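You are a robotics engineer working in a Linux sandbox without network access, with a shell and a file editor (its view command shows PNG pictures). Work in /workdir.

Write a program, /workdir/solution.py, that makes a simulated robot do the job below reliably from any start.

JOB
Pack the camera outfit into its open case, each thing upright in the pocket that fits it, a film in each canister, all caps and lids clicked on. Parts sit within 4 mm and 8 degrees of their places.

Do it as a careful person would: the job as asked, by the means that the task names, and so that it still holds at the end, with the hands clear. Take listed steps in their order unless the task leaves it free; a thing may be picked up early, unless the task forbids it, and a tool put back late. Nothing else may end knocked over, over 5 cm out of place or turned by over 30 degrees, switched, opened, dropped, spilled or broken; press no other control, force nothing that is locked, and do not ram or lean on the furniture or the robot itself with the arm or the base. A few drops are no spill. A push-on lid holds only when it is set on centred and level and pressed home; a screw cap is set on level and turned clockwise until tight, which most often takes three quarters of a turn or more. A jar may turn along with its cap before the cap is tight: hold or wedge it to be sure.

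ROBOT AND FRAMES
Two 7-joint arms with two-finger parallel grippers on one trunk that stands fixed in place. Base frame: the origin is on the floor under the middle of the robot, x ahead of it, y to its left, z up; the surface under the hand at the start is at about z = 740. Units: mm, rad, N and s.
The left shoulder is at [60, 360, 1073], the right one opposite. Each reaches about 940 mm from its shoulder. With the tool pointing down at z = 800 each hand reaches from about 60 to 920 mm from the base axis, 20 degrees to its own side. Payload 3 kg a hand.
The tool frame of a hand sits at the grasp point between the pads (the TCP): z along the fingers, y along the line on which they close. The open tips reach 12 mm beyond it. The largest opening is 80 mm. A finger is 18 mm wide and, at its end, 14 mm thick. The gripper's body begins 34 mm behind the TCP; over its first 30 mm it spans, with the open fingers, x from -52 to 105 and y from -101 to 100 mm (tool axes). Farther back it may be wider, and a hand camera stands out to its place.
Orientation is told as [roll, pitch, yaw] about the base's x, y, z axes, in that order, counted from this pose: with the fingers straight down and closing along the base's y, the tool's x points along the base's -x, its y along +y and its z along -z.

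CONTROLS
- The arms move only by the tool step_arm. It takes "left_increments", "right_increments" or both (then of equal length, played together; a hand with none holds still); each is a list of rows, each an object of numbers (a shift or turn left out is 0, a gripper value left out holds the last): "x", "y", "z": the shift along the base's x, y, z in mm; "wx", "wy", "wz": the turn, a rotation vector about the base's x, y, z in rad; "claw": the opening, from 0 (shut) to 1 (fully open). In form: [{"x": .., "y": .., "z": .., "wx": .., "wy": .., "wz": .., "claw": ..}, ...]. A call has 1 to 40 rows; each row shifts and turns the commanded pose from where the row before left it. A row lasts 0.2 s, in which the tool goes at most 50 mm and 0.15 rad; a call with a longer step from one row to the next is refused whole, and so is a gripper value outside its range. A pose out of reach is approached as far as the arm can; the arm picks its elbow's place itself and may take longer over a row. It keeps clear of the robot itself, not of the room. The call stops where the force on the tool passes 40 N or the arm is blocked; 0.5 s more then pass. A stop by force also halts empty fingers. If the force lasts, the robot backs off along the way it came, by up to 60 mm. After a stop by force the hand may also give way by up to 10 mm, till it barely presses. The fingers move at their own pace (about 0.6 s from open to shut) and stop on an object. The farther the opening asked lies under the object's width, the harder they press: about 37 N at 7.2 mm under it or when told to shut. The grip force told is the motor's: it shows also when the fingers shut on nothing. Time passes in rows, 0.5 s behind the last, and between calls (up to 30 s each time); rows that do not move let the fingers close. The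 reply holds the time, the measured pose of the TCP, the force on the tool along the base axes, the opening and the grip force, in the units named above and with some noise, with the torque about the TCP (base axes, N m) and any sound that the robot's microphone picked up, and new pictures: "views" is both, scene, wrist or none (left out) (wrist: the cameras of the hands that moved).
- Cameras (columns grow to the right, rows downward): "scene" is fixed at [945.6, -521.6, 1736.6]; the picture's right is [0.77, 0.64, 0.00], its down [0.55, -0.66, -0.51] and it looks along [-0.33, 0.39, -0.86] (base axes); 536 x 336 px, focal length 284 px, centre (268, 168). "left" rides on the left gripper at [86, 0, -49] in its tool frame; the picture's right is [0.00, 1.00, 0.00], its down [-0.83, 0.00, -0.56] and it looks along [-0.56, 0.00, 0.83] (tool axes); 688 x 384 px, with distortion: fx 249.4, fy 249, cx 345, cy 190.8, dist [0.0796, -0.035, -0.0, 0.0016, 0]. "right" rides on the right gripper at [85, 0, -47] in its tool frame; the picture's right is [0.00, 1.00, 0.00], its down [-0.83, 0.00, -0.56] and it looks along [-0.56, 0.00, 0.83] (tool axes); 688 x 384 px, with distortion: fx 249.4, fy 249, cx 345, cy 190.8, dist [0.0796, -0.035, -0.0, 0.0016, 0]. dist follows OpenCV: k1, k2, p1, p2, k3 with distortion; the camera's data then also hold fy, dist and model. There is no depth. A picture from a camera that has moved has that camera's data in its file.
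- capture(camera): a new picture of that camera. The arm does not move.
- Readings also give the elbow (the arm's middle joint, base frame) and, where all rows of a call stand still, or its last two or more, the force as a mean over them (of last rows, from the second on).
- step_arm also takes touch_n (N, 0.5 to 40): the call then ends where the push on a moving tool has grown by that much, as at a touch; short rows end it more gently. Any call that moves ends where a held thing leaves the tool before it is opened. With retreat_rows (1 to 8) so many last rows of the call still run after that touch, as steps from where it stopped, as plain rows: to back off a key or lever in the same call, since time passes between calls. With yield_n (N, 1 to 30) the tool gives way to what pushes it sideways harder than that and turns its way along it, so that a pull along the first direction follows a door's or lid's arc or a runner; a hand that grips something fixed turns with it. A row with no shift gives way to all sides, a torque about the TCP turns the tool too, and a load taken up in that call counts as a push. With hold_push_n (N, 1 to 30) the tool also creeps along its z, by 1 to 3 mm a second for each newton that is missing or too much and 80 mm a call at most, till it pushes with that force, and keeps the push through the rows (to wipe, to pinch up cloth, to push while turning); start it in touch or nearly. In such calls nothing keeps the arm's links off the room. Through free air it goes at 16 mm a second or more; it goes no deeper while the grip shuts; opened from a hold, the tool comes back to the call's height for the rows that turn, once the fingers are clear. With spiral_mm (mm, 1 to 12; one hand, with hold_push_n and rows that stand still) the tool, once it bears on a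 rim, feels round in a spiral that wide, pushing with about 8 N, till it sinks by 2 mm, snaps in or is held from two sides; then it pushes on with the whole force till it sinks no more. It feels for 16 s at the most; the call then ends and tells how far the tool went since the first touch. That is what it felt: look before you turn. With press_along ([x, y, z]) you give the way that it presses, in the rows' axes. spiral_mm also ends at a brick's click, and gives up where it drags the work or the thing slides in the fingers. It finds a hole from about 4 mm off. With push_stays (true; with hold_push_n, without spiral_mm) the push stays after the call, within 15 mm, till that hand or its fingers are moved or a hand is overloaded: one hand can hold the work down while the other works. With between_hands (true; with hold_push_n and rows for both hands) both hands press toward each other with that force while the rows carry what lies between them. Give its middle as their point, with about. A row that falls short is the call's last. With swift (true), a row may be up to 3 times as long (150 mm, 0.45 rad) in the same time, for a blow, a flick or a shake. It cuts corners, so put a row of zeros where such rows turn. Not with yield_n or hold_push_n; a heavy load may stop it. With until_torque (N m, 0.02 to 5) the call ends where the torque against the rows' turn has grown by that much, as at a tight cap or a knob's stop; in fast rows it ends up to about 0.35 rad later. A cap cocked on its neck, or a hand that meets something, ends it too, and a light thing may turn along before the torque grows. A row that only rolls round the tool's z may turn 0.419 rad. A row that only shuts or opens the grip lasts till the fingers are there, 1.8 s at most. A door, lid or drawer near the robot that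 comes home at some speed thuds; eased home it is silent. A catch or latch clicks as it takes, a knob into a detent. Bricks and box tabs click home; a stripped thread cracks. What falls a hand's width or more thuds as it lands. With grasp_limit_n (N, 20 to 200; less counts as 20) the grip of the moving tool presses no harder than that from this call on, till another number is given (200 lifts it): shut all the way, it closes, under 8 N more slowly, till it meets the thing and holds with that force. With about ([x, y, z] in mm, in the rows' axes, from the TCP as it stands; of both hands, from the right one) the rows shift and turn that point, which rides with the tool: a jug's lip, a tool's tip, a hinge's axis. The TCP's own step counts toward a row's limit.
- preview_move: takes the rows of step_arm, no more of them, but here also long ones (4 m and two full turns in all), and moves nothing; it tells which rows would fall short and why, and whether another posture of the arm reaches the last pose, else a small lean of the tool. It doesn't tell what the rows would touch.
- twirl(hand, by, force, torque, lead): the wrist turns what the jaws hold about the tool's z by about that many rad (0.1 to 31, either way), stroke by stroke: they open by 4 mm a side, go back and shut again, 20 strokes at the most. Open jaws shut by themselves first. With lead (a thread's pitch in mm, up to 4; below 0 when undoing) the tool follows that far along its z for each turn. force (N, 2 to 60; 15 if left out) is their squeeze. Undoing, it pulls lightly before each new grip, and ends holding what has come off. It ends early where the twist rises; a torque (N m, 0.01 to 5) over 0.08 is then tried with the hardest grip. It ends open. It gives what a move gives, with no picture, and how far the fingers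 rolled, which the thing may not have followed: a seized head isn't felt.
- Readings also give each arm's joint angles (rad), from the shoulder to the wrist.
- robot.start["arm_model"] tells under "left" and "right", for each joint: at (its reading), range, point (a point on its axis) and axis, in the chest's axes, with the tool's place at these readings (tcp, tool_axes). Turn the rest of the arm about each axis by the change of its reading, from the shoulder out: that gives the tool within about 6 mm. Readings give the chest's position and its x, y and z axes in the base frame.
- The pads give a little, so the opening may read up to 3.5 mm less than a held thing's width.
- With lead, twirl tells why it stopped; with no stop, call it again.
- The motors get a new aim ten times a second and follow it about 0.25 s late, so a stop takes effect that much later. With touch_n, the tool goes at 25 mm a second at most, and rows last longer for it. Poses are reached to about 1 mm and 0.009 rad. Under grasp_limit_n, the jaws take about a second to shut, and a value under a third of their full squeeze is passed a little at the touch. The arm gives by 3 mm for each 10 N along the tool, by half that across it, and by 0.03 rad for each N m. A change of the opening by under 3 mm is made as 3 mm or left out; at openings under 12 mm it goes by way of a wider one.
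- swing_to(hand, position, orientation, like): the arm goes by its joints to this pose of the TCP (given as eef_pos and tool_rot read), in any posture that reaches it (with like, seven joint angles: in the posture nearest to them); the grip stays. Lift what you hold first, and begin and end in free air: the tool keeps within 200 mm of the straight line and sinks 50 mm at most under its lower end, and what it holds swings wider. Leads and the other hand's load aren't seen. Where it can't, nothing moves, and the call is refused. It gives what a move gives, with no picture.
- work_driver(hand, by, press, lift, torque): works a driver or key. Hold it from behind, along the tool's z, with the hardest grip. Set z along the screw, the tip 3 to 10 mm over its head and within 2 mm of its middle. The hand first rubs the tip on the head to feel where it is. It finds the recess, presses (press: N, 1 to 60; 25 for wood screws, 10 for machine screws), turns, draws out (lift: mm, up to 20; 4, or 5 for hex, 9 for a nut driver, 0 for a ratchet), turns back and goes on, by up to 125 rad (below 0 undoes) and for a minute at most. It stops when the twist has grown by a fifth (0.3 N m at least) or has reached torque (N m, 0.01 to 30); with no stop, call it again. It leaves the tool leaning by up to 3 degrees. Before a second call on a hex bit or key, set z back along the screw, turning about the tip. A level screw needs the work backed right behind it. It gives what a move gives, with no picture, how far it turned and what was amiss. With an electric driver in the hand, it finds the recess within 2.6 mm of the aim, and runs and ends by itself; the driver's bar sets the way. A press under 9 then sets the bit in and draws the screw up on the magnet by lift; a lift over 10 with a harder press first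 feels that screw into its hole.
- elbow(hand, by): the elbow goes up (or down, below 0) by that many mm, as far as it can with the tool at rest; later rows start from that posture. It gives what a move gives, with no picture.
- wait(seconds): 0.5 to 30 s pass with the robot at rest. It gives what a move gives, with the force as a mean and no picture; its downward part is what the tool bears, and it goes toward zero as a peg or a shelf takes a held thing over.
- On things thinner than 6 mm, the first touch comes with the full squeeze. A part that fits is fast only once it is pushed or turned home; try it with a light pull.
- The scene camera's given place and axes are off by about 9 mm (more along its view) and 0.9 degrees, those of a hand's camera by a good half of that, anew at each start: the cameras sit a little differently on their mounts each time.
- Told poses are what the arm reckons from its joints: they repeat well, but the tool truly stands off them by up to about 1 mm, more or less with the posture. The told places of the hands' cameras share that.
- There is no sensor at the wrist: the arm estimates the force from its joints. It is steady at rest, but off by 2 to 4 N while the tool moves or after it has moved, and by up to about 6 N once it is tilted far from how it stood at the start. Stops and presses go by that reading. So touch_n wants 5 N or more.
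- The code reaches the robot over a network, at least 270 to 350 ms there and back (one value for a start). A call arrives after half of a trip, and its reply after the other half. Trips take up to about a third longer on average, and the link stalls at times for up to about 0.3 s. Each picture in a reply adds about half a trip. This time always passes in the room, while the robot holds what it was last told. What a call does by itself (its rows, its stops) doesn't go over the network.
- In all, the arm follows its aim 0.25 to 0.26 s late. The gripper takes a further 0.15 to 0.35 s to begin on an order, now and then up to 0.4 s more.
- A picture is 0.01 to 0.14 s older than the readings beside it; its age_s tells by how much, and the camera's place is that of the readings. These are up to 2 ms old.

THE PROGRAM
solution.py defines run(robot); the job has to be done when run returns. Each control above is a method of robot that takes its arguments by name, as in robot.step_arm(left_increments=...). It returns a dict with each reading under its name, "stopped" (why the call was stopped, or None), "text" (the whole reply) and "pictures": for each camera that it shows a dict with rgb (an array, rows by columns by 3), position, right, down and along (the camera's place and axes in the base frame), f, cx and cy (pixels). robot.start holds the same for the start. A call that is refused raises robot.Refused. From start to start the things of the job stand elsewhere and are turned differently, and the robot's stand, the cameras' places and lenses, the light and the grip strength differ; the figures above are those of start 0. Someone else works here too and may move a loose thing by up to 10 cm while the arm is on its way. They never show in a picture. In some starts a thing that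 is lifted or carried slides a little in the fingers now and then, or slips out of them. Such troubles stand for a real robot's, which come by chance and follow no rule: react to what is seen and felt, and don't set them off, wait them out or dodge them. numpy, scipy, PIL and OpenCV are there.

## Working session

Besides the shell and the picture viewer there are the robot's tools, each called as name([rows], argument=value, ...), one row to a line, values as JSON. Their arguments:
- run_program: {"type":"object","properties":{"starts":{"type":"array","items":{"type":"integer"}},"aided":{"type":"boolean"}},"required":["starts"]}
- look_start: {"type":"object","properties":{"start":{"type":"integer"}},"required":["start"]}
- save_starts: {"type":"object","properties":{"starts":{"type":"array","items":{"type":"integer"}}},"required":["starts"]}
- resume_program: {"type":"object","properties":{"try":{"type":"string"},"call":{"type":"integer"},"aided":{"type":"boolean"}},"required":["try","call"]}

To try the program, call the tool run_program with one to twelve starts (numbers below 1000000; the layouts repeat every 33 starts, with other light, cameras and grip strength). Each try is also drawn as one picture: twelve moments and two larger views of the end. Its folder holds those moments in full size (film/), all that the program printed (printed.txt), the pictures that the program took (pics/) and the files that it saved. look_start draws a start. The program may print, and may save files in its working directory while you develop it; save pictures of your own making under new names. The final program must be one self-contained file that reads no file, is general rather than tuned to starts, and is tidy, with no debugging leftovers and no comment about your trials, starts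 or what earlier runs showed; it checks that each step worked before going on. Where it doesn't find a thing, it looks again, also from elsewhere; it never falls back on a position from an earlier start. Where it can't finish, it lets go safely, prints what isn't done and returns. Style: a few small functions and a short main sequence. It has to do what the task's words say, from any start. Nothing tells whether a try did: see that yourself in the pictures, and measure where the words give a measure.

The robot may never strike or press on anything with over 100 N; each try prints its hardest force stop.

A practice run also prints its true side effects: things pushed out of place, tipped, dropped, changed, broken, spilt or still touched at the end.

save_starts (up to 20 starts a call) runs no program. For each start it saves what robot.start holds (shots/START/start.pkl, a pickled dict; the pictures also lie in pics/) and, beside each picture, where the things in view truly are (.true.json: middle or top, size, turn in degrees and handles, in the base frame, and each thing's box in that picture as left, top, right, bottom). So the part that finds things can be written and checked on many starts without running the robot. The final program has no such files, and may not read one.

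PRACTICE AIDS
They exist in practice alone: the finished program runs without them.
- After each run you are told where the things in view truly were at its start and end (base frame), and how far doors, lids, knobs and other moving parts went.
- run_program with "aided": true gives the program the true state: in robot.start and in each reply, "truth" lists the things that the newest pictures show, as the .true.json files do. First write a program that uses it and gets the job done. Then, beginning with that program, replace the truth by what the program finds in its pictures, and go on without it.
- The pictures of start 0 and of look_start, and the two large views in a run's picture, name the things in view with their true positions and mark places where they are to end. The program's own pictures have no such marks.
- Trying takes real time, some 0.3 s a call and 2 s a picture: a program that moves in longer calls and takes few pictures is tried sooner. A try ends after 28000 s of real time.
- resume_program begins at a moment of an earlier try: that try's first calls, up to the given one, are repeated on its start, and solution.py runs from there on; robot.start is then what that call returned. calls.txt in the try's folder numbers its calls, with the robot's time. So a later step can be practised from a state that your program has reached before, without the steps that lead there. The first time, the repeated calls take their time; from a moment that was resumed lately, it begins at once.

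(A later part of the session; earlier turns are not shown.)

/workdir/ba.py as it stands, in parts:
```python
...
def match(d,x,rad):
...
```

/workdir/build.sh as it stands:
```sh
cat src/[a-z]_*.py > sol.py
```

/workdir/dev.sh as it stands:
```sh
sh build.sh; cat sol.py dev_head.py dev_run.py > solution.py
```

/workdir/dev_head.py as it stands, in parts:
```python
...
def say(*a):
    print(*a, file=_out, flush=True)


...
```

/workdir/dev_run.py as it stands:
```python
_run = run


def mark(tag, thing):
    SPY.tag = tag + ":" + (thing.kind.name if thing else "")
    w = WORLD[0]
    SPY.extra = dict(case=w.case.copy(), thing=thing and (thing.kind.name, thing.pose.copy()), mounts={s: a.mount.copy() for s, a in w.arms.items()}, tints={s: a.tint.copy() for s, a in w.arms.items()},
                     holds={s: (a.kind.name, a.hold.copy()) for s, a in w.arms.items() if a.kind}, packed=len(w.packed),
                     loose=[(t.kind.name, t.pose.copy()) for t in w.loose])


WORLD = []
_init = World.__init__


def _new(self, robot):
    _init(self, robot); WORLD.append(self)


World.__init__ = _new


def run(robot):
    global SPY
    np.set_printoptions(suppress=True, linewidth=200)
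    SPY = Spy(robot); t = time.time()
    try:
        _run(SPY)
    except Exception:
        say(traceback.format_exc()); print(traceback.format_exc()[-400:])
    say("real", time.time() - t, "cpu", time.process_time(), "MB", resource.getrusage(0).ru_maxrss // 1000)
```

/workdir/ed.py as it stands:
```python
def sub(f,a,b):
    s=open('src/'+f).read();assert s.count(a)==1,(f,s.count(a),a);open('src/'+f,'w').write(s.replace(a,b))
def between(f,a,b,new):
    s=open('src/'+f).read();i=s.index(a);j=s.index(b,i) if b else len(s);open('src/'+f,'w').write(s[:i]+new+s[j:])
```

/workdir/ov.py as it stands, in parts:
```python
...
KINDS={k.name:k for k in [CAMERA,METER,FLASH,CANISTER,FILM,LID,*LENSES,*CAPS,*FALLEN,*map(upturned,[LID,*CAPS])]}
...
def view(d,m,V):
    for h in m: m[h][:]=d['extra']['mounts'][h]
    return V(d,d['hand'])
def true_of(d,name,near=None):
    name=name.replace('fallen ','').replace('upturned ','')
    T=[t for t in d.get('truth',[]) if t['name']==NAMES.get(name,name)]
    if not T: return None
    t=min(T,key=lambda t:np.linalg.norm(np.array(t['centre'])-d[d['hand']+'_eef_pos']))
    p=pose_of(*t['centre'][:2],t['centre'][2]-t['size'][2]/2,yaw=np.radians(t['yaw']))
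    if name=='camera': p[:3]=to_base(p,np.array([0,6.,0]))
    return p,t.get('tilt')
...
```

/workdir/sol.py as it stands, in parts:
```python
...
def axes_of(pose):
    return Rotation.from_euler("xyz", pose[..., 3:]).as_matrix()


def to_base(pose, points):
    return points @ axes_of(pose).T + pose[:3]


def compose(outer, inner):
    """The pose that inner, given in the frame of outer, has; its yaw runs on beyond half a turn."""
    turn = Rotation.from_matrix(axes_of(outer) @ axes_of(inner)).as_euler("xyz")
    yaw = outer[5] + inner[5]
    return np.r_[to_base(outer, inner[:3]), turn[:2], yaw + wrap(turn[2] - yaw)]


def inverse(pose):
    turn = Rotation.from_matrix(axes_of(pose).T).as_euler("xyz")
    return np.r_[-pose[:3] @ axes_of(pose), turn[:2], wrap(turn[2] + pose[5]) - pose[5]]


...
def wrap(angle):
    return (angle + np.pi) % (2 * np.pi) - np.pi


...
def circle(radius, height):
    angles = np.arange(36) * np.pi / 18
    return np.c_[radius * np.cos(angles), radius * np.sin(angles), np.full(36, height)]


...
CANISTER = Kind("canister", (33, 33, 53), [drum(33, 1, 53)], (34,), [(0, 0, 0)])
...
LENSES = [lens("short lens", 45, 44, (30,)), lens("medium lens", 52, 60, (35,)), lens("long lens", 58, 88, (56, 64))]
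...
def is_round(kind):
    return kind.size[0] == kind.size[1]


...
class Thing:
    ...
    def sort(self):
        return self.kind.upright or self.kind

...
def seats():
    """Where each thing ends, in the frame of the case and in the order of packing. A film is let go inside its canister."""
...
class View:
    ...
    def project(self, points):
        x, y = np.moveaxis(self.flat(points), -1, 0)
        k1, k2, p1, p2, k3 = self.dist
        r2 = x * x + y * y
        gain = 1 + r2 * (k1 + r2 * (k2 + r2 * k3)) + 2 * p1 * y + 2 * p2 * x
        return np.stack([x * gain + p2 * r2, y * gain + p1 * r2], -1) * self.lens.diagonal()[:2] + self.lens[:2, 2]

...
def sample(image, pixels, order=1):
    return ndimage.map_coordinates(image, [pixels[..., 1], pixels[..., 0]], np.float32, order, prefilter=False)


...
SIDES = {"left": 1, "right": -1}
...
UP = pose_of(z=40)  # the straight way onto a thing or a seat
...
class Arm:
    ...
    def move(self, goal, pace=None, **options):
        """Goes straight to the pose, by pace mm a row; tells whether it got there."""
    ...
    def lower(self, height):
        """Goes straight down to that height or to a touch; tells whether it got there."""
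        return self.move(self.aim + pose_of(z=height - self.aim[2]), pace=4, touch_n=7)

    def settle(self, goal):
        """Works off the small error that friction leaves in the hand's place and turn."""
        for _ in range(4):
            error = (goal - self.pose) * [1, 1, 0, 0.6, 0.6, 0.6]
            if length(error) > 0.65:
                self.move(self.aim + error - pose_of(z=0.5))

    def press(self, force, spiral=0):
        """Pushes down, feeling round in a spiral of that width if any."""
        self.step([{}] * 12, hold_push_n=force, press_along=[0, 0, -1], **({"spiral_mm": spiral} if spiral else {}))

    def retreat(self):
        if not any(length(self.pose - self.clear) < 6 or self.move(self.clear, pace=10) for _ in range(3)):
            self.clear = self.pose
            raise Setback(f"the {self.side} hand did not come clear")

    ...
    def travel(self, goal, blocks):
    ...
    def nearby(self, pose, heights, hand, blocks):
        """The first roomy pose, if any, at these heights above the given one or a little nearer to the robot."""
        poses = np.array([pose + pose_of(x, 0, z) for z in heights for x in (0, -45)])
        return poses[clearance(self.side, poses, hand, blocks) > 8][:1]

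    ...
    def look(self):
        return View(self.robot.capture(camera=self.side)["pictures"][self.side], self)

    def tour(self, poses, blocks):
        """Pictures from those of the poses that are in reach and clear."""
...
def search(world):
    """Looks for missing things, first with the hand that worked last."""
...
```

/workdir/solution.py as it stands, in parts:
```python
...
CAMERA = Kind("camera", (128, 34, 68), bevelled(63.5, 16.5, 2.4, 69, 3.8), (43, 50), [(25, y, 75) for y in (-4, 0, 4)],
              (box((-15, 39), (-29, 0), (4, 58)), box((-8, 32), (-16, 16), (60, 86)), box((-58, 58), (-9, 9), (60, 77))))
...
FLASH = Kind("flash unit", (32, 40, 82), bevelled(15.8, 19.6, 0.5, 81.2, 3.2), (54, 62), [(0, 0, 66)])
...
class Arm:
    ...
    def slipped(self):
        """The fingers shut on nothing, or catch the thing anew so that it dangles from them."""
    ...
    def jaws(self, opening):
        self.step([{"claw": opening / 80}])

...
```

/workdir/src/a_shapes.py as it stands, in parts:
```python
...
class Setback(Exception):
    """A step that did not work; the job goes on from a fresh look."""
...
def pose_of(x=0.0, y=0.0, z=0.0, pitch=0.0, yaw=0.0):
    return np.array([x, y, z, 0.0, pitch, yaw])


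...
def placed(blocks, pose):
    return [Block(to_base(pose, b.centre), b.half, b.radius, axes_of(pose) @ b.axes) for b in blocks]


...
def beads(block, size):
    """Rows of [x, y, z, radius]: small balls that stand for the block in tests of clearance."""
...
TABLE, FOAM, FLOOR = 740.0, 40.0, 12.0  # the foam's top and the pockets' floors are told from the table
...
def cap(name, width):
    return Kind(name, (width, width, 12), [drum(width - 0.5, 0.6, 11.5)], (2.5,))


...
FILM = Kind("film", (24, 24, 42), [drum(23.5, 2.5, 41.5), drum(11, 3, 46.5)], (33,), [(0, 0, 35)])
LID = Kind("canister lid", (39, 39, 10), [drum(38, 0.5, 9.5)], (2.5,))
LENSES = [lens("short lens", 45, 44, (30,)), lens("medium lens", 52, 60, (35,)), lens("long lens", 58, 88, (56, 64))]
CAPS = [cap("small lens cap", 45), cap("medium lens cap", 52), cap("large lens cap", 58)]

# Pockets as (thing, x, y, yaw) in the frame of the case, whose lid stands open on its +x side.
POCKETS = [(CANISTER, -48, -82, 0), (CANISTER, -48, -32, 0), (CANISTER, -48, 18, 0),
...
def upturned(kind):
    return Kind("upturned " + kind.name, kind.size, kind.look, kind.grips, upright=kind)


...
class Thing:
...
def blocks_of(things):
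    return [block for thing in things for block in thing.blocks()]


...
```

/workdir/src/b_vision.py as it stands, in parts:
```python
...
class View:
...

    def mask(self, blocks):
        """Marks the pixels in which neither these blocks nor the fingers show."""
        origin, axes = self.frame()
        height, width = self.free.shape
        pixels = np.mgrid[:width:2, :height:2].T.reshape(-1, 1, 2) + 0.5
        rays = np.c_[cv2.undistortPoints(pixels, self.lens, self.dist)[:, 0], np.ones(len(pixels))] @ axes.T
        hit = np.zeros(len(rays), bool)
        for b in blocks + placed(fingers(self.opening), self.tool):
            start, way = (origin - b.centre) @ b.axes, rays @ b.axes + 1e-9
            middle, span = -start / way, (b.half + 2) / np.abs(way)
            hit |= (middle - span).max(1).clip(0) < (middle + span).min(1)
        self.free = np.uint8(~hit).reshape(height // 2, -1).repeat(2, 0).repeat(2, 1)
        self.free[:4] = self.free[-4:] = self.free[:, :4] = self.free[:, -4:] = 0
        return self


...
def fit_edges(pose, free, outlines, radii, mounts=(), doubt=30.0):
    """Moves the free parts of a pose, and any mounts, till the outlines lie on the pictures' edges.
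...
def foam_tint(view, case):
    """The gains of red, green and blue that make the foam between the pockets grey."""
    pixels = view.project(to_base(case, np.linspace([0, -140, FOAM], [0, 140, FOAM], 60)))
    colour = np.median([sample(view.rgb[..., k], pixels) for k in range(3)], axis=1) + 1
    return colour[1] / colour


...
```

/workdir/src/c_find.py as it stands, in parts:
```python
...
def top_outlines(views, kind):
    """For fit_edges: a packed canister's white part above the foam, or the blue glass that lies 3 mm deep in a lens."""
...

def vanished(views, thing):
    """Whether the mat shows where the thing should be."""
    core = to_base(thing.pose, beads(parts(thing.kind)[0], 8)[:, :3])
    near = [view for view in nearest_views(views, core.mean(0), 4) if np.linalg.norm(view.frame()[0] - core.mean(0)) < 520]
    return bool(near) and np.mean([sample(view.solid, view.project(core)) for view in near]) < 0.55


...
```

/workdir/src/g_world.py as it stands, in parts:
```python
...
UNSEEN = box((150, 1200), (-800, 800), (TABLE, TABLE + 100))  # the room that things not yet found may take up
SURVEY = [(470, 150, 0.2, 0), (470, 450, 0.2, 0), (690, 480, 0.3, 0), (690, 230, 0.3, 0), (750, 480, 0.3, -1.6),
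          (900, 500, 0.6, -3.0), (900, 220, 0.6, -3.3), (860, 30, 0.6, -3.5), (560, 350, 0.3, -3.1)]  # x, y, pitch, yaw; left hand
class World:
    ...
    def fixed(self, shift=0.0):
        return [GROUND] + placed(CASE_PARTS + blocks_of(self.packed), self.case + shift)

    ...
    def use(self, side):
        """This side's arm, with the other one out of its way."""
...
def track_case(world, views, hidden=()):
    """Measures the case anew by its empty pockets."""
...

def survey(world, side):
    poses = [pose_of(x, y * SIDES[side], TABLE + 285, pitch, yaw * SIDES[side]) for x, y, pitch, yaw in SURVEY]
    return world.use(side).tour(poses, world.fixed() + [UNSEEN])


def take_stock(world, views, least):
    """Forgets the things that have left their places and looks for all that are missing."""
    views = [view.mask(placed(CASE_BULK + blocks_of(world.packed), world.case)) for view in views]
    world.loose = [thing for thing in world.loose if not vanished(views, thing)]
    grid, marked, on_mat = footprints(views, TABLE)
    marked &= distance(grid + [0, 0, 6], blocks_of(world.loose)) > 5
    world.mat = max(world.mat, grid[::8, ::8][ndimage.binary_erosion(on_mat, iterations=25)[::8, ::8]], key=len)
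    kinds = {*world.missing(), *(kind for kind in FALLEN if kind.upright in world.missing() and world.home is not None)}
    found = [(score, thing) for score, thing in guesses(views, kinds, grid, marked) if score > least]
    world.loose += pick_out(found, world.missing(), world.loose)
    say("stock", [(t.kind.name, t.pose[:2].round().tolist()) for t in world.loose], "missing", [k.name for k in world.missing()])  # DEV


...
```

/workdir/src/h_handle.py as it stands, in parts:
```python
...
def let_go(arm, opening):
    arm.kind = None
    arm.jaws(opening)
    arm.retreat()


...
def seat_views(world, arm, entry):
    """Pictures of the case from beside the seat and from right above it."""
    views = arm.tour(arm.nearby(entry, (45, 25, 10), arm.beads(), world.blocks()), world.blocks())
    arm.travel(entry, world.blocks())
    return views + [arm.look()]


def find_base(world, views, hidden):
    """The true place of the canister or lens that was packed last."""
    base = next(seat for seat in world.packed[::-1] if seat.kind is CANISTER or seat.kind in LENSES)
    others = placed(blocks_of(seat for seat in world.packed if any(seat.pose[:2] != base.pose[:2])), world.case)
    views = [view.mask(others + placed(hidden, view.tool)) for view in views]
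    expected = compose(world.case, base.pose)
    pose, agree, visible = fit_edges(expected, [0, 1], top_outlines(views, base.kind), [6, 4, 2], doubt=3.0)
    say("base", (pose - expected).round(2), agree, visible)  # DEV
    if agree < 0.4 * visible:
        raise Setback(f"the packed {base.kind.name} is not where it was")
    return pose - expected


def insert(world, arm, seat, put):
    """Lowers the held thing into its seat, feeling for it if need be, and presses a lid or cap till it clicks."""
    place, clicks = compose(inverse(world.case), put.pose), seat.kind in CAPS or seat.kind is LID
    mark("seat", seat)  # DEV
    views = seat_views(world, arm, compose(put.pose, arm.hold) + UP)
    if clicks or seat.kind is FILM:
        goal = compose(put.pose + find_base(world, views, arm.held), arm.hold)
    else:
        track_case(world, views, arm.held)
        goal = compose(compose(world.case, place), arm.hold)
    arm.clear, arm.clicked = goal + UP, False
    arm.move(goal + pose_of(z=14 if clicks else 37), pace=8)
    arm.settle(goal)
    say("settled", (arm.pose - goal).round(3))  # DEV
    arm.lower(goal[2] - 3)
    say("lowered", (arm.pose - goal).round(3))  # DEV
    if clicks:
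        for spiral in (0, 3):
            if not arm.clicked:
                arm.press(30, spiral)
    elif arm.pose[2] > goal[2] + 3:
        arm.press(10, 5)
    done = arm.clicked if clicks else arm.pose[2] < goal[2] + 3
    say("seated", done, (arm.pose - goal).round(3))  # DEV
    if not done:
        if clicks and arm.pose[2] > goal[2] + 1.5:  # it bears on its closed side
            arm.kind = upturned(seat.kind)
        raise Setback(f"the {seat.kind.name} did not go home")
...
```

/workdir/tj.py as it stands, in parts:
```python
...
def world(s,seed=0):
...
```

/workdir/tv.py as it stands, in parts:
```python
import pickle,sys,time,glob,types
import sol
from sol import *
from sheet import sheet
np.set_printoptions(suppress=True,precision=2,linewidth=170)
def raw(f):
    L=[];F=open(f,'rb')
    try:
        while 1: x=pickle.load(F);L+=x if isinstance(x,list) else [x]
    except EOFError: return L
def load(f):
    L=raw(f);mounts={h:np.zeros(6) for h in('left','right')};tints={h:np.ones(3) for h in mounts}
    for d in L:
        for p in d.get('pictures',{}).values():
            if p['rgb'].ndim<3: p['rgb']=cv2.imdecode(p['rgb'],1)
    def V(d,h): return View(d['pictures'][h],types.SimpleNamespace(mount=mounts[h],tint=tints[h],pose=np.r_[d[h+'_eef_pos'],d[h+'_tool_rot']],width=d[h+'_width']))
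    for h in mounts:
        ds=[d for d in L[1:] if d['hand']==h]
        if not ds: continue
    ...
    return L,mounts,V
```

```bash
cd /workdir; cat > tc3.py <<'E'
import sys,glob,re,numpy as np,collections
for f in sorted(sum([glob.glob('runs/%s*/trace.txt'%a) for a in sys.argv[1:]],[])):
    T=open(f).read().split('\n');out=[];what=''
    for i,l in enumerate(T):
        m=re.match(r'\d+ capture \w+ log \d+ seat:(.*)',l)
        if m: what=m[1]
        if l.startswith('lowered') and ('lid' in what or 'cap' in what):
            z=lambda l:float(re.search(r'\[[-\d.]+, [-\d.]+, ([\d.]+)\] \[',l)[1])
            s=what.split()[0][0].upper()+'%.1f'%(z(T[i-1])-800)+('!' if 'snap' in T[i-1] else '')
            for l2 in T[i+1:i+3]:
                if 'hold_push' in l2: s+='>%.1f/%d'%(z(l2)-z(T[i-1]),float(re.search(r'F \[[-\d.]+, [-\d.]+, ([-\d.]+)',l2)[1]))+('!' if 'snap' in l2 else '')
            out.append(s)
    print(f[5:-10].replace('start',''),'  '.join(out))
E
python tc3.py 016 021 022; grep -A8 "^626 " runs/022_start106/calls.txt | head -5 | cut -c1-400; grep "^626 " runs/022_start106/trace.txt
```

```text
016_35 
016_36 C18.2>-7.0/2!  C17.9>-9.6/26!  C24.1>-1.7/28>-5.9/4!  S4.1>-3.9/29!  M25.0>-7.5/28>-8.4/0  M23.6>-6.5/30!  L52.7>-8.2/30!
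016_38 
016_39 C15.4>-3.9/29!  C14.2>-2.2/29!  C13.6>-2.6/29!  S8.2>-7.3/29!  M21.8>-1.6/29!  L46.2>-1.6/30!
016_42 C18.8>-7.4/29!  C13.7>-5.1/29!  C14.5>-3.6/31!  S2.1>-2.0/30!  M18.5>-2.0/30!  L46.9!
016_43 C19.5>-10.0/28!  C17.5>-9.8/17>-13.3/6!  C16.1>-6.4/30!  S2.3>-1.9/29!  M19.1>-1.6/29!  L47.3>-1.5/31!
016_44 
016_46 C19.1>-10.0/26!  C18.5>-11.1/29!  C14.0>-3.4/29!  S3.0>-2.9/29!  M19.4>-8.6/30!  L47.1>-12.1/29!
016_47 
016_49 C20.5>-3.7/29>-7.9/0!  C12.4>-1.5/33!  C14.8>-3.6/25!  S2.6>-1.6/28!  M25.1>-8.0/30!  L48.0>-1.4/28!
016_50 C16.9>-1.4/30!  C17.7>-7.3/30!  C21.1>-16.4/30!  S3.8>-3.3/29!  M19.5>-2.4/31!  L47.7>-2.9/31!
016_55 
021_24 C19.2>-10.1/29!  C16.1>-5.4/29!  C13.7>-4.9/31!  S4.2>-3.9/30!  M25.5>-9.1/28!  L53.8>-9.5/26!
021_25 C15.6>-4.4/29!  C15.6>-4.9/29!  C22.4>-8.5/30!  S9.9>-7.2/31!  M25.6>-6.8/31!  L47.8>-1.3/29!
021_26 C21.0>-8.2/25>-11.4/0!  C18.1>-7.4/29!  C20.9>-9.3/25>-15.9/1!  S5.8>-2.8/29!  M20.5>-1.9/28!  L47.8>-1.2/28!
021_27 C22.4>-5.9/30!  C17.0>-5.4/30!  C13.9>-2.0/29!  S4.5>-1.6/30!  M26.1>-8.0/29!  L48.0>-1.3/29!
021_28 C21.1>-8.8/28!  C19.3>-9.7/29!  C20.7>-16.7/25!  S3.6>-1.8/30!  M28.4>-9.6/30!  L53.9>-8.1/29!
021_29 C15.5>-3.8/28!  C13.5>-2.6/28!  C15.8>-5.0/31!  S5.7>-3.0/29!  M22.4>-4.2/30!  L48.4>-1.7/29!
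021_30 C19.9>-4.9/31>-8.8/2!  C21.2>-6.6/31!  C15.0>-4.2/29!  S4.1>-1.3/30!  M26.0>-7.5/29!  L52.6!
021_31 C18.9>-7.7/30!  C19.8>-6.5/28>-8.5/1!  C15.7>-5.2/30!  S4.0>-1.3/30!  M19.1>-1.5/29!  L48.5>-1.5/28!
021_71 C22.1>-5.4/29!  C19.4>-4.2/29>-7.9/1!  C20.9>-6.9/30!  S3.9>-1.2/30!  M25.8>-7.3/29!  L48.2>-1.3/29!
021_80 C18.8>-12.3/29>-15.8/1!  C14.0>-3.4/30!  C20.2>-10.6/31!  S9.1>-6.5/31!  M20.2>-1.8/30!  L48.4>-1.9/30!
022_100 C17.7>-6.7/29!  C22.3>-10.5/30!  C16.7>-5.5/28!  S10.6>-7.7/29!  M26.3>-7.1/30!  L49.2>-2.7/31!
022_101 C14.4>-2.9/29!  C15.7>-6.7/29!  C20.8>-6.7/28!  S5.6>-4.6/30!  M20.4>-1.5/30!  L48.0>-1.0/29!
022_103 C19.4>-10.1/27!  C17.2>-6.0/30!  C18.6>-3.9/29>-6.5/6!  S7.8!  M24.0!  L48.8>-1.6/29!
022_106 C16.2>-1.3/30!  C19.9>-5.5/28>-7.1/8  C21.4>-4.3/29>-6.9/3!  C22.8>-4.1/31>-6.9/4!  S10.4>-3.5/25>-8.1/9!  M20.3>-4.0/30!  L50.8>-6.2/4>-6.6/2
022_107 C15.0>-1.8/31!  C20.0>-3.6/31>-5.5/8  C18.5>-6.0/29!  C22.1>-3.0/30>-5.2/2!  S3.7>-1.2/30!  M19.6>-1.3/30!  L53.6>-6.3/30!
022_108 
022_114 C20.8>-0.3/31>-8.0/3!  C19.4>-4.2/29>-7.6/4!  C18.9>-8.4/29!  S4.1>-1.7/30!  M19.8>-1.4/28!  L48.1>-1.2/30!
022_115 C20.7>-3.4/29>-6.3/0!  C18.3>-4.3/29>-6.6/4  C21.0>-4.3/29>-4.8/15  C17.2>-6.3/30!  C19.9>-5.5/29!  S3.7>-1.6/29!  M19.4>-1.5/29!  L53.6>-7.5/29!
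022_131 C16.2>-1.4/29!  C20.3>-12.9/29!  C20.1>-9.6/29!  S3.5>-3.3/31!  M20.0>-1.5/29!  L47.7>-1.8/29!
022_30 C21.8>-6.5/30!  C13.7!  C21.2>-4.2/29!  S3.3>-2.9/29!  M19.6>-3.0/29!  L47.9>-1.3/30!
626 1259.7 s step_arm
627 1268.9 s step_arm
628 1270.8 s step_arm
629 1274.1 s step_arm
630 1277.0 s step_arm
626 1259.7 r 12 {'hold_push_n': 30, 'press_along': [0, 0, -1]}  [699.6, 50.1, 844.6] [0.0, -0.02, 0.796] F [0.2, -0.8, 4.3] w 56.7 q [0.62, 0.94, -0.07, 1.23, 0.08, 0.96, -0.26] elb [310.0, -189.0, 1195.0] stopped in row 9 (right hand): the force on the tool passed its limit at 40 N (the readings are from after the ['stops so far: 1, the hardest at 40 N']
```

```bash
cd /workdir; cat > tc4.py <<'E'
import sys,glob,re,numpy as np,collections,cv2
R=collections.defaultdict(list)
for f in sorted(sum([glob.glob('runs/%s*/trace.txt'%a) for a in sys.argv[1:]],[])):
    T=open(f).read().split('\n');what=''
    for i,l in enumerate(T):
        m=re.match(r'\d+ capture (\w+) log \d+ seat:(.*)',l)
        if m: what=m[2];hand=m[1]
        if l.startswith('lowered'):
            v=np.array(l[9:-1].split(),float);yaw=float(re.search(r'([-\d.]+)\] F',T[i-1])[1])
            c,s=np.cos(yaw),np.sin(yaw);k='lid' if 'lid' in what else 'cap' if 'cap' in what else 'lens' if 'lens' in what else what
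            R[k].append((c*v[0]+s*v[1],-s*v[0]+c*v[1],v[2]))
im=np.full((420,1260,3),255,np.uint8)
for k,v in R.items():
    v=np.array(v);hi=v[:,2]>3.5;print(k,len(v),hi.sum(),'low mean',v[~hi].mean(0).round(2),'high mean',v[hi].mean(0).round(2) if hi.any() else '',v.std(0).round(2))
for j,k in enumerate(('lid','cap','canister')):
    o=np.array([210+420*j,210]);cv2.circle(im,tuple(o),100,(200,200,200));cv2.putText(im,k,tuple(o-190),0,.6,(0,0,0))
    for x,y,z in R[k]: cv2.circle(im,tuple((o+[x*100,-y*100]).astype(int)),4,(0,0,255) if z>3.5 else (0,160,0),-1)
cv2.imwrite('view/a.png',im)
print(np.sort(np.array(R['lid'])[:,2]).round(1));print(np.sort(np.array(R['cap'])[:,2]).round(1))
E
python tc4.py 016 021 022
```

```text
canister 79 6 low mean [ 0.42 -0.16 -0.2 ] high mean [ 0.15  0.27 20.4 ] [0.42 0.45 5.9 ]
film 78 4 low mean [ 0.08  0.02 -2.67] high mean [ 0.43  0.1  25.82] [0.38 0.45 6.33]
lid 82 46 low mean [ 0.43 -0.17  1.53] high mean [ 0.36 -0.1   5.81] [0.44 0.42 2.35]
lens 78 1 low mean [ 0.28  0.11 -0.05] high mean [-0.26 -0.17 25.08] [0.41 0.45 2.89]
cap 79 24 low mean [ 0.18 -0.06  1.04] high mean [ 0.22 -0.17  6.67] [0.4  0.35 2.69]
camera 25 10 low mean [ 0.03 -0.08 -0.03] high mean [-0.12 -0.26 27.94] [ 0.41  0.52 13.73]
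flash unit 23 5 low mean [ 0.25 -0.07 -0.11] high mean [ 0.58 -0.46 27.95] [ 0.44  0.55 11.59]
light meter 23 3 low mean [0.2  0.33 0.11] high mean [-0.22  0.37 27.38] [0.45 0.48 9.2 ]
[0.3 0.4 0.6 0.7 0.7 0.8 0.8 0.9 0.9 0.9 0.9 1.  1.  1.  1.  1.1 1.2 1.2
 1.2 1.3 1.6 1.6 1.7 1.7 1.9 2.  2.  2.2 2.6 2.7 2.7 2.8 2.8 2.9 3.  3.1
 3.6 4.2 4.4 4.6 4.6 4.7 4.8 4.8 4.9 4.9 4.9 5.4 5.4 5.4 5.4 5.4 5.5 5.6
 5.6 5.6 5.7 5.7 5.8 5.8 5.8 5.9 5.9 6.  6.  6.  6.1 6.1 6.1 6.1 6.1 6.1
 6.2 6.2 6.3 6.3 6.7 7.  7.  7.5 9.5 9.9]
[-1.  -0.1 -0.1  0.1  0.1  0.1  0.2  0.2  0.4  0.6  0.6  0.7  0.7  0.8
  0.8  0.8  0.8  0.8  0.9  0.9  0.9  0.9  1.   1.   1.   1.1  1.1  1.1
  1.1  1.2  1.2  1.2  1.2  1.2  1.3  1.3  1.3  1.3  1.3  1.3  1.4  1.4
  1.6  1.6  1.6  1.6  1.6  1.7  1.7  1.8  1.8  1.9  2.   2.2  2.4  4.8
  5.   5.2  5.6  6.   6.1  6.3  6.4  6.6  6.6  6.7  6.8  6.8  6.8  6.9
  6.9  6.9  7.   7.5  7.5  7.7  7.8  8.1  8.4]
```

View /workdir/view/a.png

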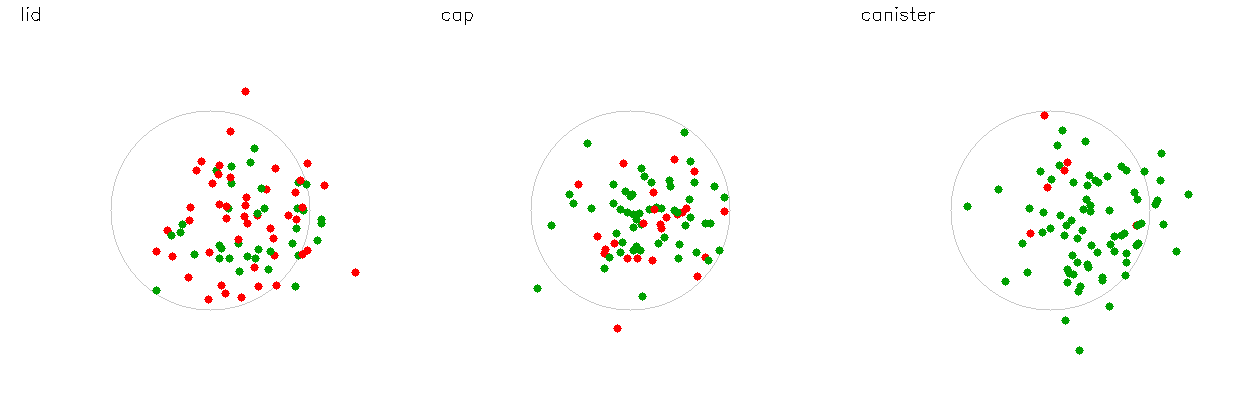

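```bash
cd /workdir; cat > tc5.py <<'E'
from ov import *
import re,collections
R=collections.defaultdict(list);SE=list(seats())
for f in sorted(sum([glob.glob('runs/%s*/log.pkl'%a) for a in sys.argv[1:]],[])):
    L=raw(f);T=open(f[:-7]+'trace.txt').read().split('\n')
    for i,l in enumerate(T):
        m=re.match(r'(base|track) \[(.*)\]',l);m0=re.match(r'\d+ capture (\w+) log (\d+) seat:(.*)',T[i-1])
        if not(m and m0): continue
        d=L[int(m0[2])];e=d['extra'];h=m0[1];n,hold=e['holds'][h];tool=np.r_[d[h+'_eef_pos'],d[h+'_tool_rot']]
        bel=compose(tool,inverse(hold));t=true_of(d,n);sh=np.array(m[2].split(),float)
        low=next((x for x in T[i:i+12] if x.startswith('lowered')),None)
        if t is None or low is None: continue
        low=np.array(low[9:-1].split(),float);A=axes_of(tool*[0,0,0,0,0,1])
        if m[1]=='base':
            base=next(s for s in SE[:e['packed']][::-1] if s.kind is CANISTER or s.kind in LENSES);tb=true_of(d,base.kind.name);fb=compose(e['case'],base.pose)+sh
        else: tb=true_of(L[int(m0[2])+1],n);fb=compose(e['case']+sh,SE[e['packed']].pose)
        if tb is None: continue
        a=((t[0]-bel)[:3]@A);b=((tb[0]-fb)[:3]@A)
        if max(np.abs(a).max(),np.abs(b[:2]).max())>6: continue
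        k='lid' if 'lid' in n else 'cap' if 'cap' in n else 'lens' if 'lens' in n else n
        R[k].append([*a,*b[:2],*(a-b+low[:3]@A)[:2],low[2]>3.5,t[1] or 0,tb[1] or 0,np.degrees(wrap(2*(t[0][5]-bel[5]))/2)*(not is_round(KINDS[n]))])
for k,v in R.items():
    v=np.array(v);hi=v[:,7]>0;print(k,len(v),'held',v[:,:3].mean(0),v[:,:3].std(0),'base',v[:,3:5].mean(0),v[:,3:5].std(0),'\n   net',v[:,5:7].mean(0),v[:,5:7].std(0),'low',v[~hi,5:7].mean(0),'high',v[hi,5:7].mean(0),'tilts',v[:,8:10].mean(0),'yaw',v[:,10].mean().round(2),v[:,10].std().round(2))
E
python tc5.py 016 021 022
```

```text
canister 78 held [-0.12 -0.12 -0.07] [0.72 0.57 0.43] base [ 0.35 -0.31] [0.8  0.76] 
   net [-0.06  0.06] [0.55 0.63] low [-0.03  0.02] high [-0.55  0.72] tilts [0.12 0.  ] yaw 0.0 0.0
film 78 held [-0.17 -0.1  -0.17] [0.72 0.59 0.79] base [ 0.22 -0.19] [0.74 0.5 ] 
   net [-0.29  0.12] [0.94 0.78] low [-0.18  0.11] high [-2.37  0.27] tilts [0.46 0.  ] yaw 0.0 0.0
lid 32 held [ 0.38 -0.01 -0.04] [0.8  0.57 0.64] base [ 0.32 -0.21] [0.76 0.45] 
   net [0.49 0.02] [1.04 0.66] low [ 0.17 -0.36] high [0.74 0.31] tilts [0.03 0.  ] yaw 0.0 0.0
lens 78 held [ 0.04  0.02 -0.19] [0.64 0.61 0.52] base [0.4  0.16] [0.72 0.67] 
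   net [-0.09 -0.03] [0.58 0.57] low [-0.06 -0.02] high [-2.17 -1.05] tilts [0. 0.] yaw 0.0 0.0
cap 79 held [ 0.25 -0.04 -0.13] [0.75 0.55 0.53] base [ 0.51 -0.08] [0.67 0.51] 
   net [-0.07 -0.06] [0.84 0.6 ] low [-0.1   0.05] high [-0.01 -0.31] tilts [0.04 0.  ] yaw 0.0 0.0
camera 24 held [ 0.2   0.15 -0.27] [0.71 1.17 0.49] base [-0.12 -0.21] [0.74 0.81] 
   net [0.28 0.22] [0.82 1.33] low [0.27 0.64] high [ 0.31 -0.49] tilts [0.17 0.  ] yaw -0.05 0.48
flash unit 23 held [0.04 0.04 0.  ] [0.61 0.66 0.5 ] base [0.17 0.03] [0.72 0.74] 
   net [ 0.19 -0.14] [0.57 0.84] low [ 0.09 -0.01] high [ 0.56 -0.63] tilts [0.13 0.  ] yaw 0.02 0.25
light meter 23 held [-0.52 -0.06 -0.07] [0.61 0.44 0.42] base [-0.36  0.32] [0.73 0.64] 
   net [-0.01 -0.05] [0.64 0.49] low [ 0.03 -0.07] high [-0.34  0.1 ] tilts [0.04 0.  ] yaw -0.02 0.38
```

```bash
cd /workdir; cat > tc6.py <<'E'
from ov import *
import re,collections
R=collections.defaultdict(list);SE=list(seats())
def col(v,pose,kind):
    px=v.project(to_base(pose,circle(6,kind.size[2]-3)));return np.median([sample(v.rgb[...,k],px) for k in range(3)],axis=1)*v.tint
for f in sorted(sum([glob.glob('runs/%s*/log.pkl'%a) for a in sys.argv[1:]],[])):
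    L,m,V=load(f);held=None
    for i,d in enumerate(L[:-1]):
        if d['tag'].startswith('seat') and L[i+1]['tag'].startswith('after'):
            e=d['extra'];n=d['tag'][5:];v=view(d,m,V)
            if n=='film': continue
            base=next(s for s in SE[:e['packed']+1][::-1] if s.kind is CANISTER or s.kind in LENSES);c=col(v,compose(e['case'],base.pose),base.kind)
            if 'cap' in n or 'lid' in n: R[n].append([*c,*held])
            else: held=c
for k,v in R.items():
    v=np.array(v);r=np.abs(np.log((v[:,:3]+5)/(v[:,3:]+5))).max(1);print(k,len(v),'open',np.percentile(v[:,:3],[0,50,100],axis=0).round().tolist(),'covered',np.percentile(v[:,3:],[0,50,100],axis=0).round().tolist(),np.sort(r)[:6])
E
python tc6.py 021 022
```

```text
canister lid 57 open [[10.0, 10.0, 8.0], [20.0, 18.0, 17.0], [36.0, 35.0, 34.0]] covered [[84.0, 76.0, 66.0], [148.0, 140.0, 128.0], [198.0, 193.0, 182.0]] [1.22 1.46 1.47 1.49 1.51 1.54]
small lens cap 19 open [[22.0, 23.0, 33.0], [28.0, 30.0, 44.0], [41.0, 44.0, 61.0]] covered [[20.0, 21.0, 19.0], [29.0, 27.0, 26.0], [38.0, 36.0, 34.0]] [0.25 0.31 0.32 0.34 0.37 0.39]
medium lens cap 19 open [[18.0, 21.0, 29.0], [24.0, 27.0, 40.0], [33.0, 36.0, 53.0]] covered [[13.0, 14.0, 12.0], [27.0, 26.0, 25.0], [36.0, 34.0, 33.0]] [0.3  0.32 0.33 0.34 0.34 0.35]
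large lens cap 18 open [[10.0, 13.0, 19.0], [24.0, 27.0, 41.0], [80.0, 80.0, 75.0]] covered [[8.0, 7.0, 6.0], [30.0, 28.0, 28.0], [40.0, 39.0, 38.0]] [0.26 0.29 0.32 0.34 0.35 0.35]
```

```bash
cd /workdir; python - <<'E'
from ed import *
between('h_handle.py','def find_base(',None,'''def find_base(world, views, hidden):
    """The canister or lens that was packed last, as it truly stands."""
    base = next(seat for seat in world.packed[::-1] if seat.kind is CANISTER or seat.kind in LENSES)
    others = placed(blocks_of(seat for seat in world.packed if any(seat.pose[:2] != base.pose[:2])), world.case)
    views = [view.mask(others + placed(hidden, view.tool)) for view in views]
    pose, agree, visible = fit_edges(compose(world.case, base.pose), [0, 1], top_outlines(views, base.kind), [6, 4, 2], doubt=3.0)
    say("base", (pose - compose(world.case, base.pose)).round(2), agree, visible)  # DEV
    if agree < 0.4 * visible:
        raise Setback(f"the packed {base.kind.name} is not where it was")
    return Thing(base.kind, pose)


def is_home(arm, goal):
    return arm.pose[2] < goal[2] + 3.3


def touch_down(arm, goal, height):
    arm.move(goal + pose_of(z=height), pace=8)
    arm.settle(goal)
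    arm.lower(goal[2] - 3)
    say("lowered", (arm.pose - goal).round(3))  # DEV


def push_in(arm, goal):
    """Lowers the held thing into its hole, feeling for it if need be; tells whether it is home."""
    touch_down(arm, goal, 37)
    for spiral in (5, 0):
        if not is_home(arm, goal):
            arm.press(10, spiral)
    return is_home(arm, goal)


def click_on(arm, goal, base, before):
    """Sets a lid or cap on, a little to each side while it lands on the rim, and presses it; tells whether it holds."""
    arm.clicked = False
    for x, y in ((0, 0), (-1.2, 0), (1.2, 0), (0, -1), (0, 1), (-2.2, 0), (2.2, 0), (0, 0)):
        if not (arm.clicked or is_home(arm, goal)):
            touch_down(arm, compose(goal, pose_of(x, y)), 14)
    for spiral in (0, 3):
        if not arm.clicked:
            arm.press(30, spiral)
    if arm.clicked:
        return True
    on_its_top = arm.pose[2] > goal[2] + 1.5
    arm.retreat()
    if came_along(before, arm.look(), base) and push_in(arm, goal):
        arm.press(30)
        return True
    if on_its_top:
        arm.kind = upturned(arm.kind)
    return False


def insert(world, arm, seat, put):
    """Measures the seat from close by and puts the held thing there."""
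    place = compose(inverse(world.case), put.pose)
    mark("seat", seat)  # DEV
    views = seat_views(world, arm, compose(put.pose, arm.hold) + UP)
    if seat.kind in (FILM, *COVERS):
        base = find_base(world, views, arm.held)
        goal = compose(np.r_[base.pose[:2], put.pose[2:]], arm.hold)
    else:
        track_case(world, views, arm.held)
        goal = compose(compose(world.case, place), arm.hold)
    arm.clear = goal + UP
    if not (click_on(arm, goal, base, views[-1]) if seat.kind in COVERS else push_in(arm, goal)):
        raise Setback(f"the {seat.kind.name} did not go home")
    say("seated", True, (arm.pose - goal).round(3))  # DEV
    let_go(arm, put.opening)
    mark("after", seat); arm.look()  # DEV
    world.todo.remove(seat)
    world.packed.append(seat)


''')
sub('a_shapes.py','''cap("large lens cap", 58)]
''','''cap("large lens cap", 58)]
COVERS = [LID, *CAPS]
''')
sub('c_find.py','''def vanished(''','''def came_along(before, after, base):
    """Whether a canister or lens hangs from its cover: where its mouth showed, it is then paler or less blue."""
    mouth = to_base(base.pose, circle(6, base.kind.size[2] - 3))
    red, _, blue = np.log((after.colour(mouth) + 5) / (before.colour(mouth) + 5))
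    say("along", red, blue)  # DEV
    return red > 0.7 or red - blue > 0.22


def vanished(''')
sub('c_find.py','''    pixels = view.project(to_base(case, np.linspace([0, -140, FOAM], [0, 140, FOAM], 60)))
    colour = np.median([sample(view.rgb[..., k], pixels) for k in range(3)], axis=1) + 1
''','') if 0 else None
sub('b_vision.py','''    pixels = view.project(to_base(case, np.linspace([0, -140, FOAM], [0, 140, FOAM], 60)))
    colour = np.median([sample(view.rgb[..., k], pixels) for k in range(3)], axis=1) + 1
''','''    colour = view.colour(to_base(case, np.linspace([0, -140, FOAM], [0, 140, FOAM], 60))) + 1
''')
sub('b_vision.py','''    def mask(self, blocks):''','''    def colour(self, points):
        return np.median([sample(self.rgb[..., k], self.project(points)) for k in range(3)], axis=1)

    def mask(self, blocks):''')
between('g_world.py','def survey(','def take_stock','''def survey(world, side):
    """Pictures of this side of the table, from above all that may stand on it."""
    arm, blocks = world.arms[side], world.fixed() + [UNSEEN]
    arm.travel([*arm.nearby(arm.aim, range(0, 160, 20), arm.beads(), blocks), arm.rest][0], world.blocks())
    poses = [pose_of(x, y * SIDES[side], TABLE + 285, pitch, yaw * SIDES[side]) for x, y, pitch, yaw in SURVEY]
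    return world.use(side).tour(poses, blocks)


''')
E
sh dev.sh; python -c "import sol"; sed -i 's/r=np.abs(np.log((v\[:,:3\]+5)\/(v\[:,3:\]+5))).max(1)/r=np.log((v[:,3:]+5)\/(v[:,:3]+5));r=r[:,0]-r[:,2]/' tc6.py; python tc6.py 021 022 | sed 's/open.*\]\]//'; cat dev_x.py
```

```text
canister lid 57  [-0.13 -0.09 -0.08 -0.07 -0.06 -0.05]
small lens cap 19  [0.31 0.36 0.43 0.43 0.43 0.44]
medium lens cap 19  [0.48 0.49 0.49 0.51 0.51 0.52]
large lens cap 18  [-0.01  0.47  0.47  0.51  0.52  0.52]


def topple(world, kind, tilt, height):
    ways = [(t, g, k) for t in world.loose if t.kind is kind for g in grips(kind, [0]) if (k := stance(g, t, world.blocks(), (16, 9)))]
    if not ways: return say("cannot", kind.name)
    thing, grip, take = max(ways, key=lambda w: merit(*w[1:]))
    arm = pick_up(world, thing, grip, take)
    if kind is LID or kind in CAPS:   # turn it over by the hand-over itself
        arm.kind = upturned(kind); hand_over(world, arm); free_hands(world); say("FLIPPED", kind.name)
        world.loose[-1].kind = upturned(kind)
        return
    others = placed(CASE_BULK, world.case) + blocks_of(world.loose)
    spots = world.mat[(np.hypot(world.mat[:, 0] - 60, world.mat[:, 1] - 360 * SIDES[arm.side]) < 700) & (world.mat[:, 0] > 380) & (np.abs(world.mat[:, 1]) < 470)]
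    room = distance(spots + [0, 0, 5], others).clip(None, 110) - np.linalg.norm(spots - thing.pose[:3], axis=1) / 30
    put = next(p for i in (-room).argsort() if (p := stance(grip, Thing(kind, pose_of(*spots[i], yaw=thing.pose[5])), world.blocks(), (16,))))
    goal = compose(put.pose, arm.hold) + pose_of(z=height)
    arm.travel(goal, world.blocks())
    arm.move(goal + pose_of(pitch=tilt)); arm.kind = None; arm.jaws(min(arm.width + 30, 80)); arm.reach(goal + pose_of(z=60))
    say("TOPPLED", kind.name, put.pose[:2].round(), height, tilt)
    world.loose.append(Thing(Kind("pad", (90, 90, 50), [], ()), put.pose))


def mend(world):
    free_hands(world); search(world)
    fallen = [thing for thing in world.loose if thing.kind.upright]
    if fallen: stand_up(world, fallen[0])
    return not fallen and not world.missing()


def _run(robot):
    world = World(robot)
    find_case(world)
    take_stock(world, [view for side in SIDES for view in calibrate(world, side) + survey(world, side)], 0.3)
    world.home = world.case
    for kind, tilt in ((LID, 0), (FLASH, .7), (METER, .7), (LENSES[0], 1.1), (CANISTER, .8), (FILM, .8)):
        try:
            free_hands(world); topple(world, kind, tilt, 40)
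        except (Setback, robot.Refused) as e: say("SETBACK", e)
    world.loose = [t for t in world.loose if t.kind.name != "pad"]
    say("FINAL", len(LOG))
    persist(mend, world, 25, 8)
    persist(withdraw, world, 4, 4)
```

```bash
cd /workdir; cat > dev_y.py <<'E'


# ---- practice harness: a deaf ear and a poor re-grip
RNG = [None]
_click, _note, _pick = click_on, Arm.note, pick_up
DEAF = [False]


def note2(self, reply, disturbed=False):
    try: _note(self, reply, disturbed)
    finally:
        if DEAF[0]: self.clicked = False


Arm.note = note2


def rng(arm):
    if RNG[0] is None: RNG[0] = np.random.default_rng(int(abs(arm.pose[:2].sum()) * 10))
    return RNG[0].random()


def click_on(arm, goal, base, before):
    DEAF[0] = rng(arm) < 0.2
    if DEAF[0]: say("DEAF", arm.kind.name)
    try: return _click(arm, goal, base, before)
    finally: DEAF[0] = False


ONCE = set()


def pick_up(world, thing, grip, take):
    arm = _pick(world, thing, grip, take)
    if thing.kind in (CAMERA, LENSES[2], FLASH, CANISTER) and thing.kind not in ONCE and grip.hold[4] == 0:
        ONCE.add(thing.kind)
        if rng(arm) < (0.5 if thing.kind is CAMERA else 0.15):
            knob = thing.kind is CAMERA and rng(arm) < 0.6
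            tips = (70 if knob else 78) if thing.kind is CAMERA else thing.kind.size[2] - 6
            say("REGRIP", thing.kind.name, knob)
            arm.move(arm.aim - UP); arm.kind = None; arm.jaws(arm.width + 8)
            arm.move(arm.aim + pose_of(z=TABLE + tips + 12 - arm.aim[2]))
            if knob: arm.move(compose(compose(arm.aim, inverse(arm.hold)), arm.hold * [0, 0, 1, 1, 1, 1] + pose_of(48)))
            arm.kind = thing.kind; arm.slipped()
    return arm
E
sh dev.sh; cat dev_y.py >> solution.py
```

```text
(no output)
```

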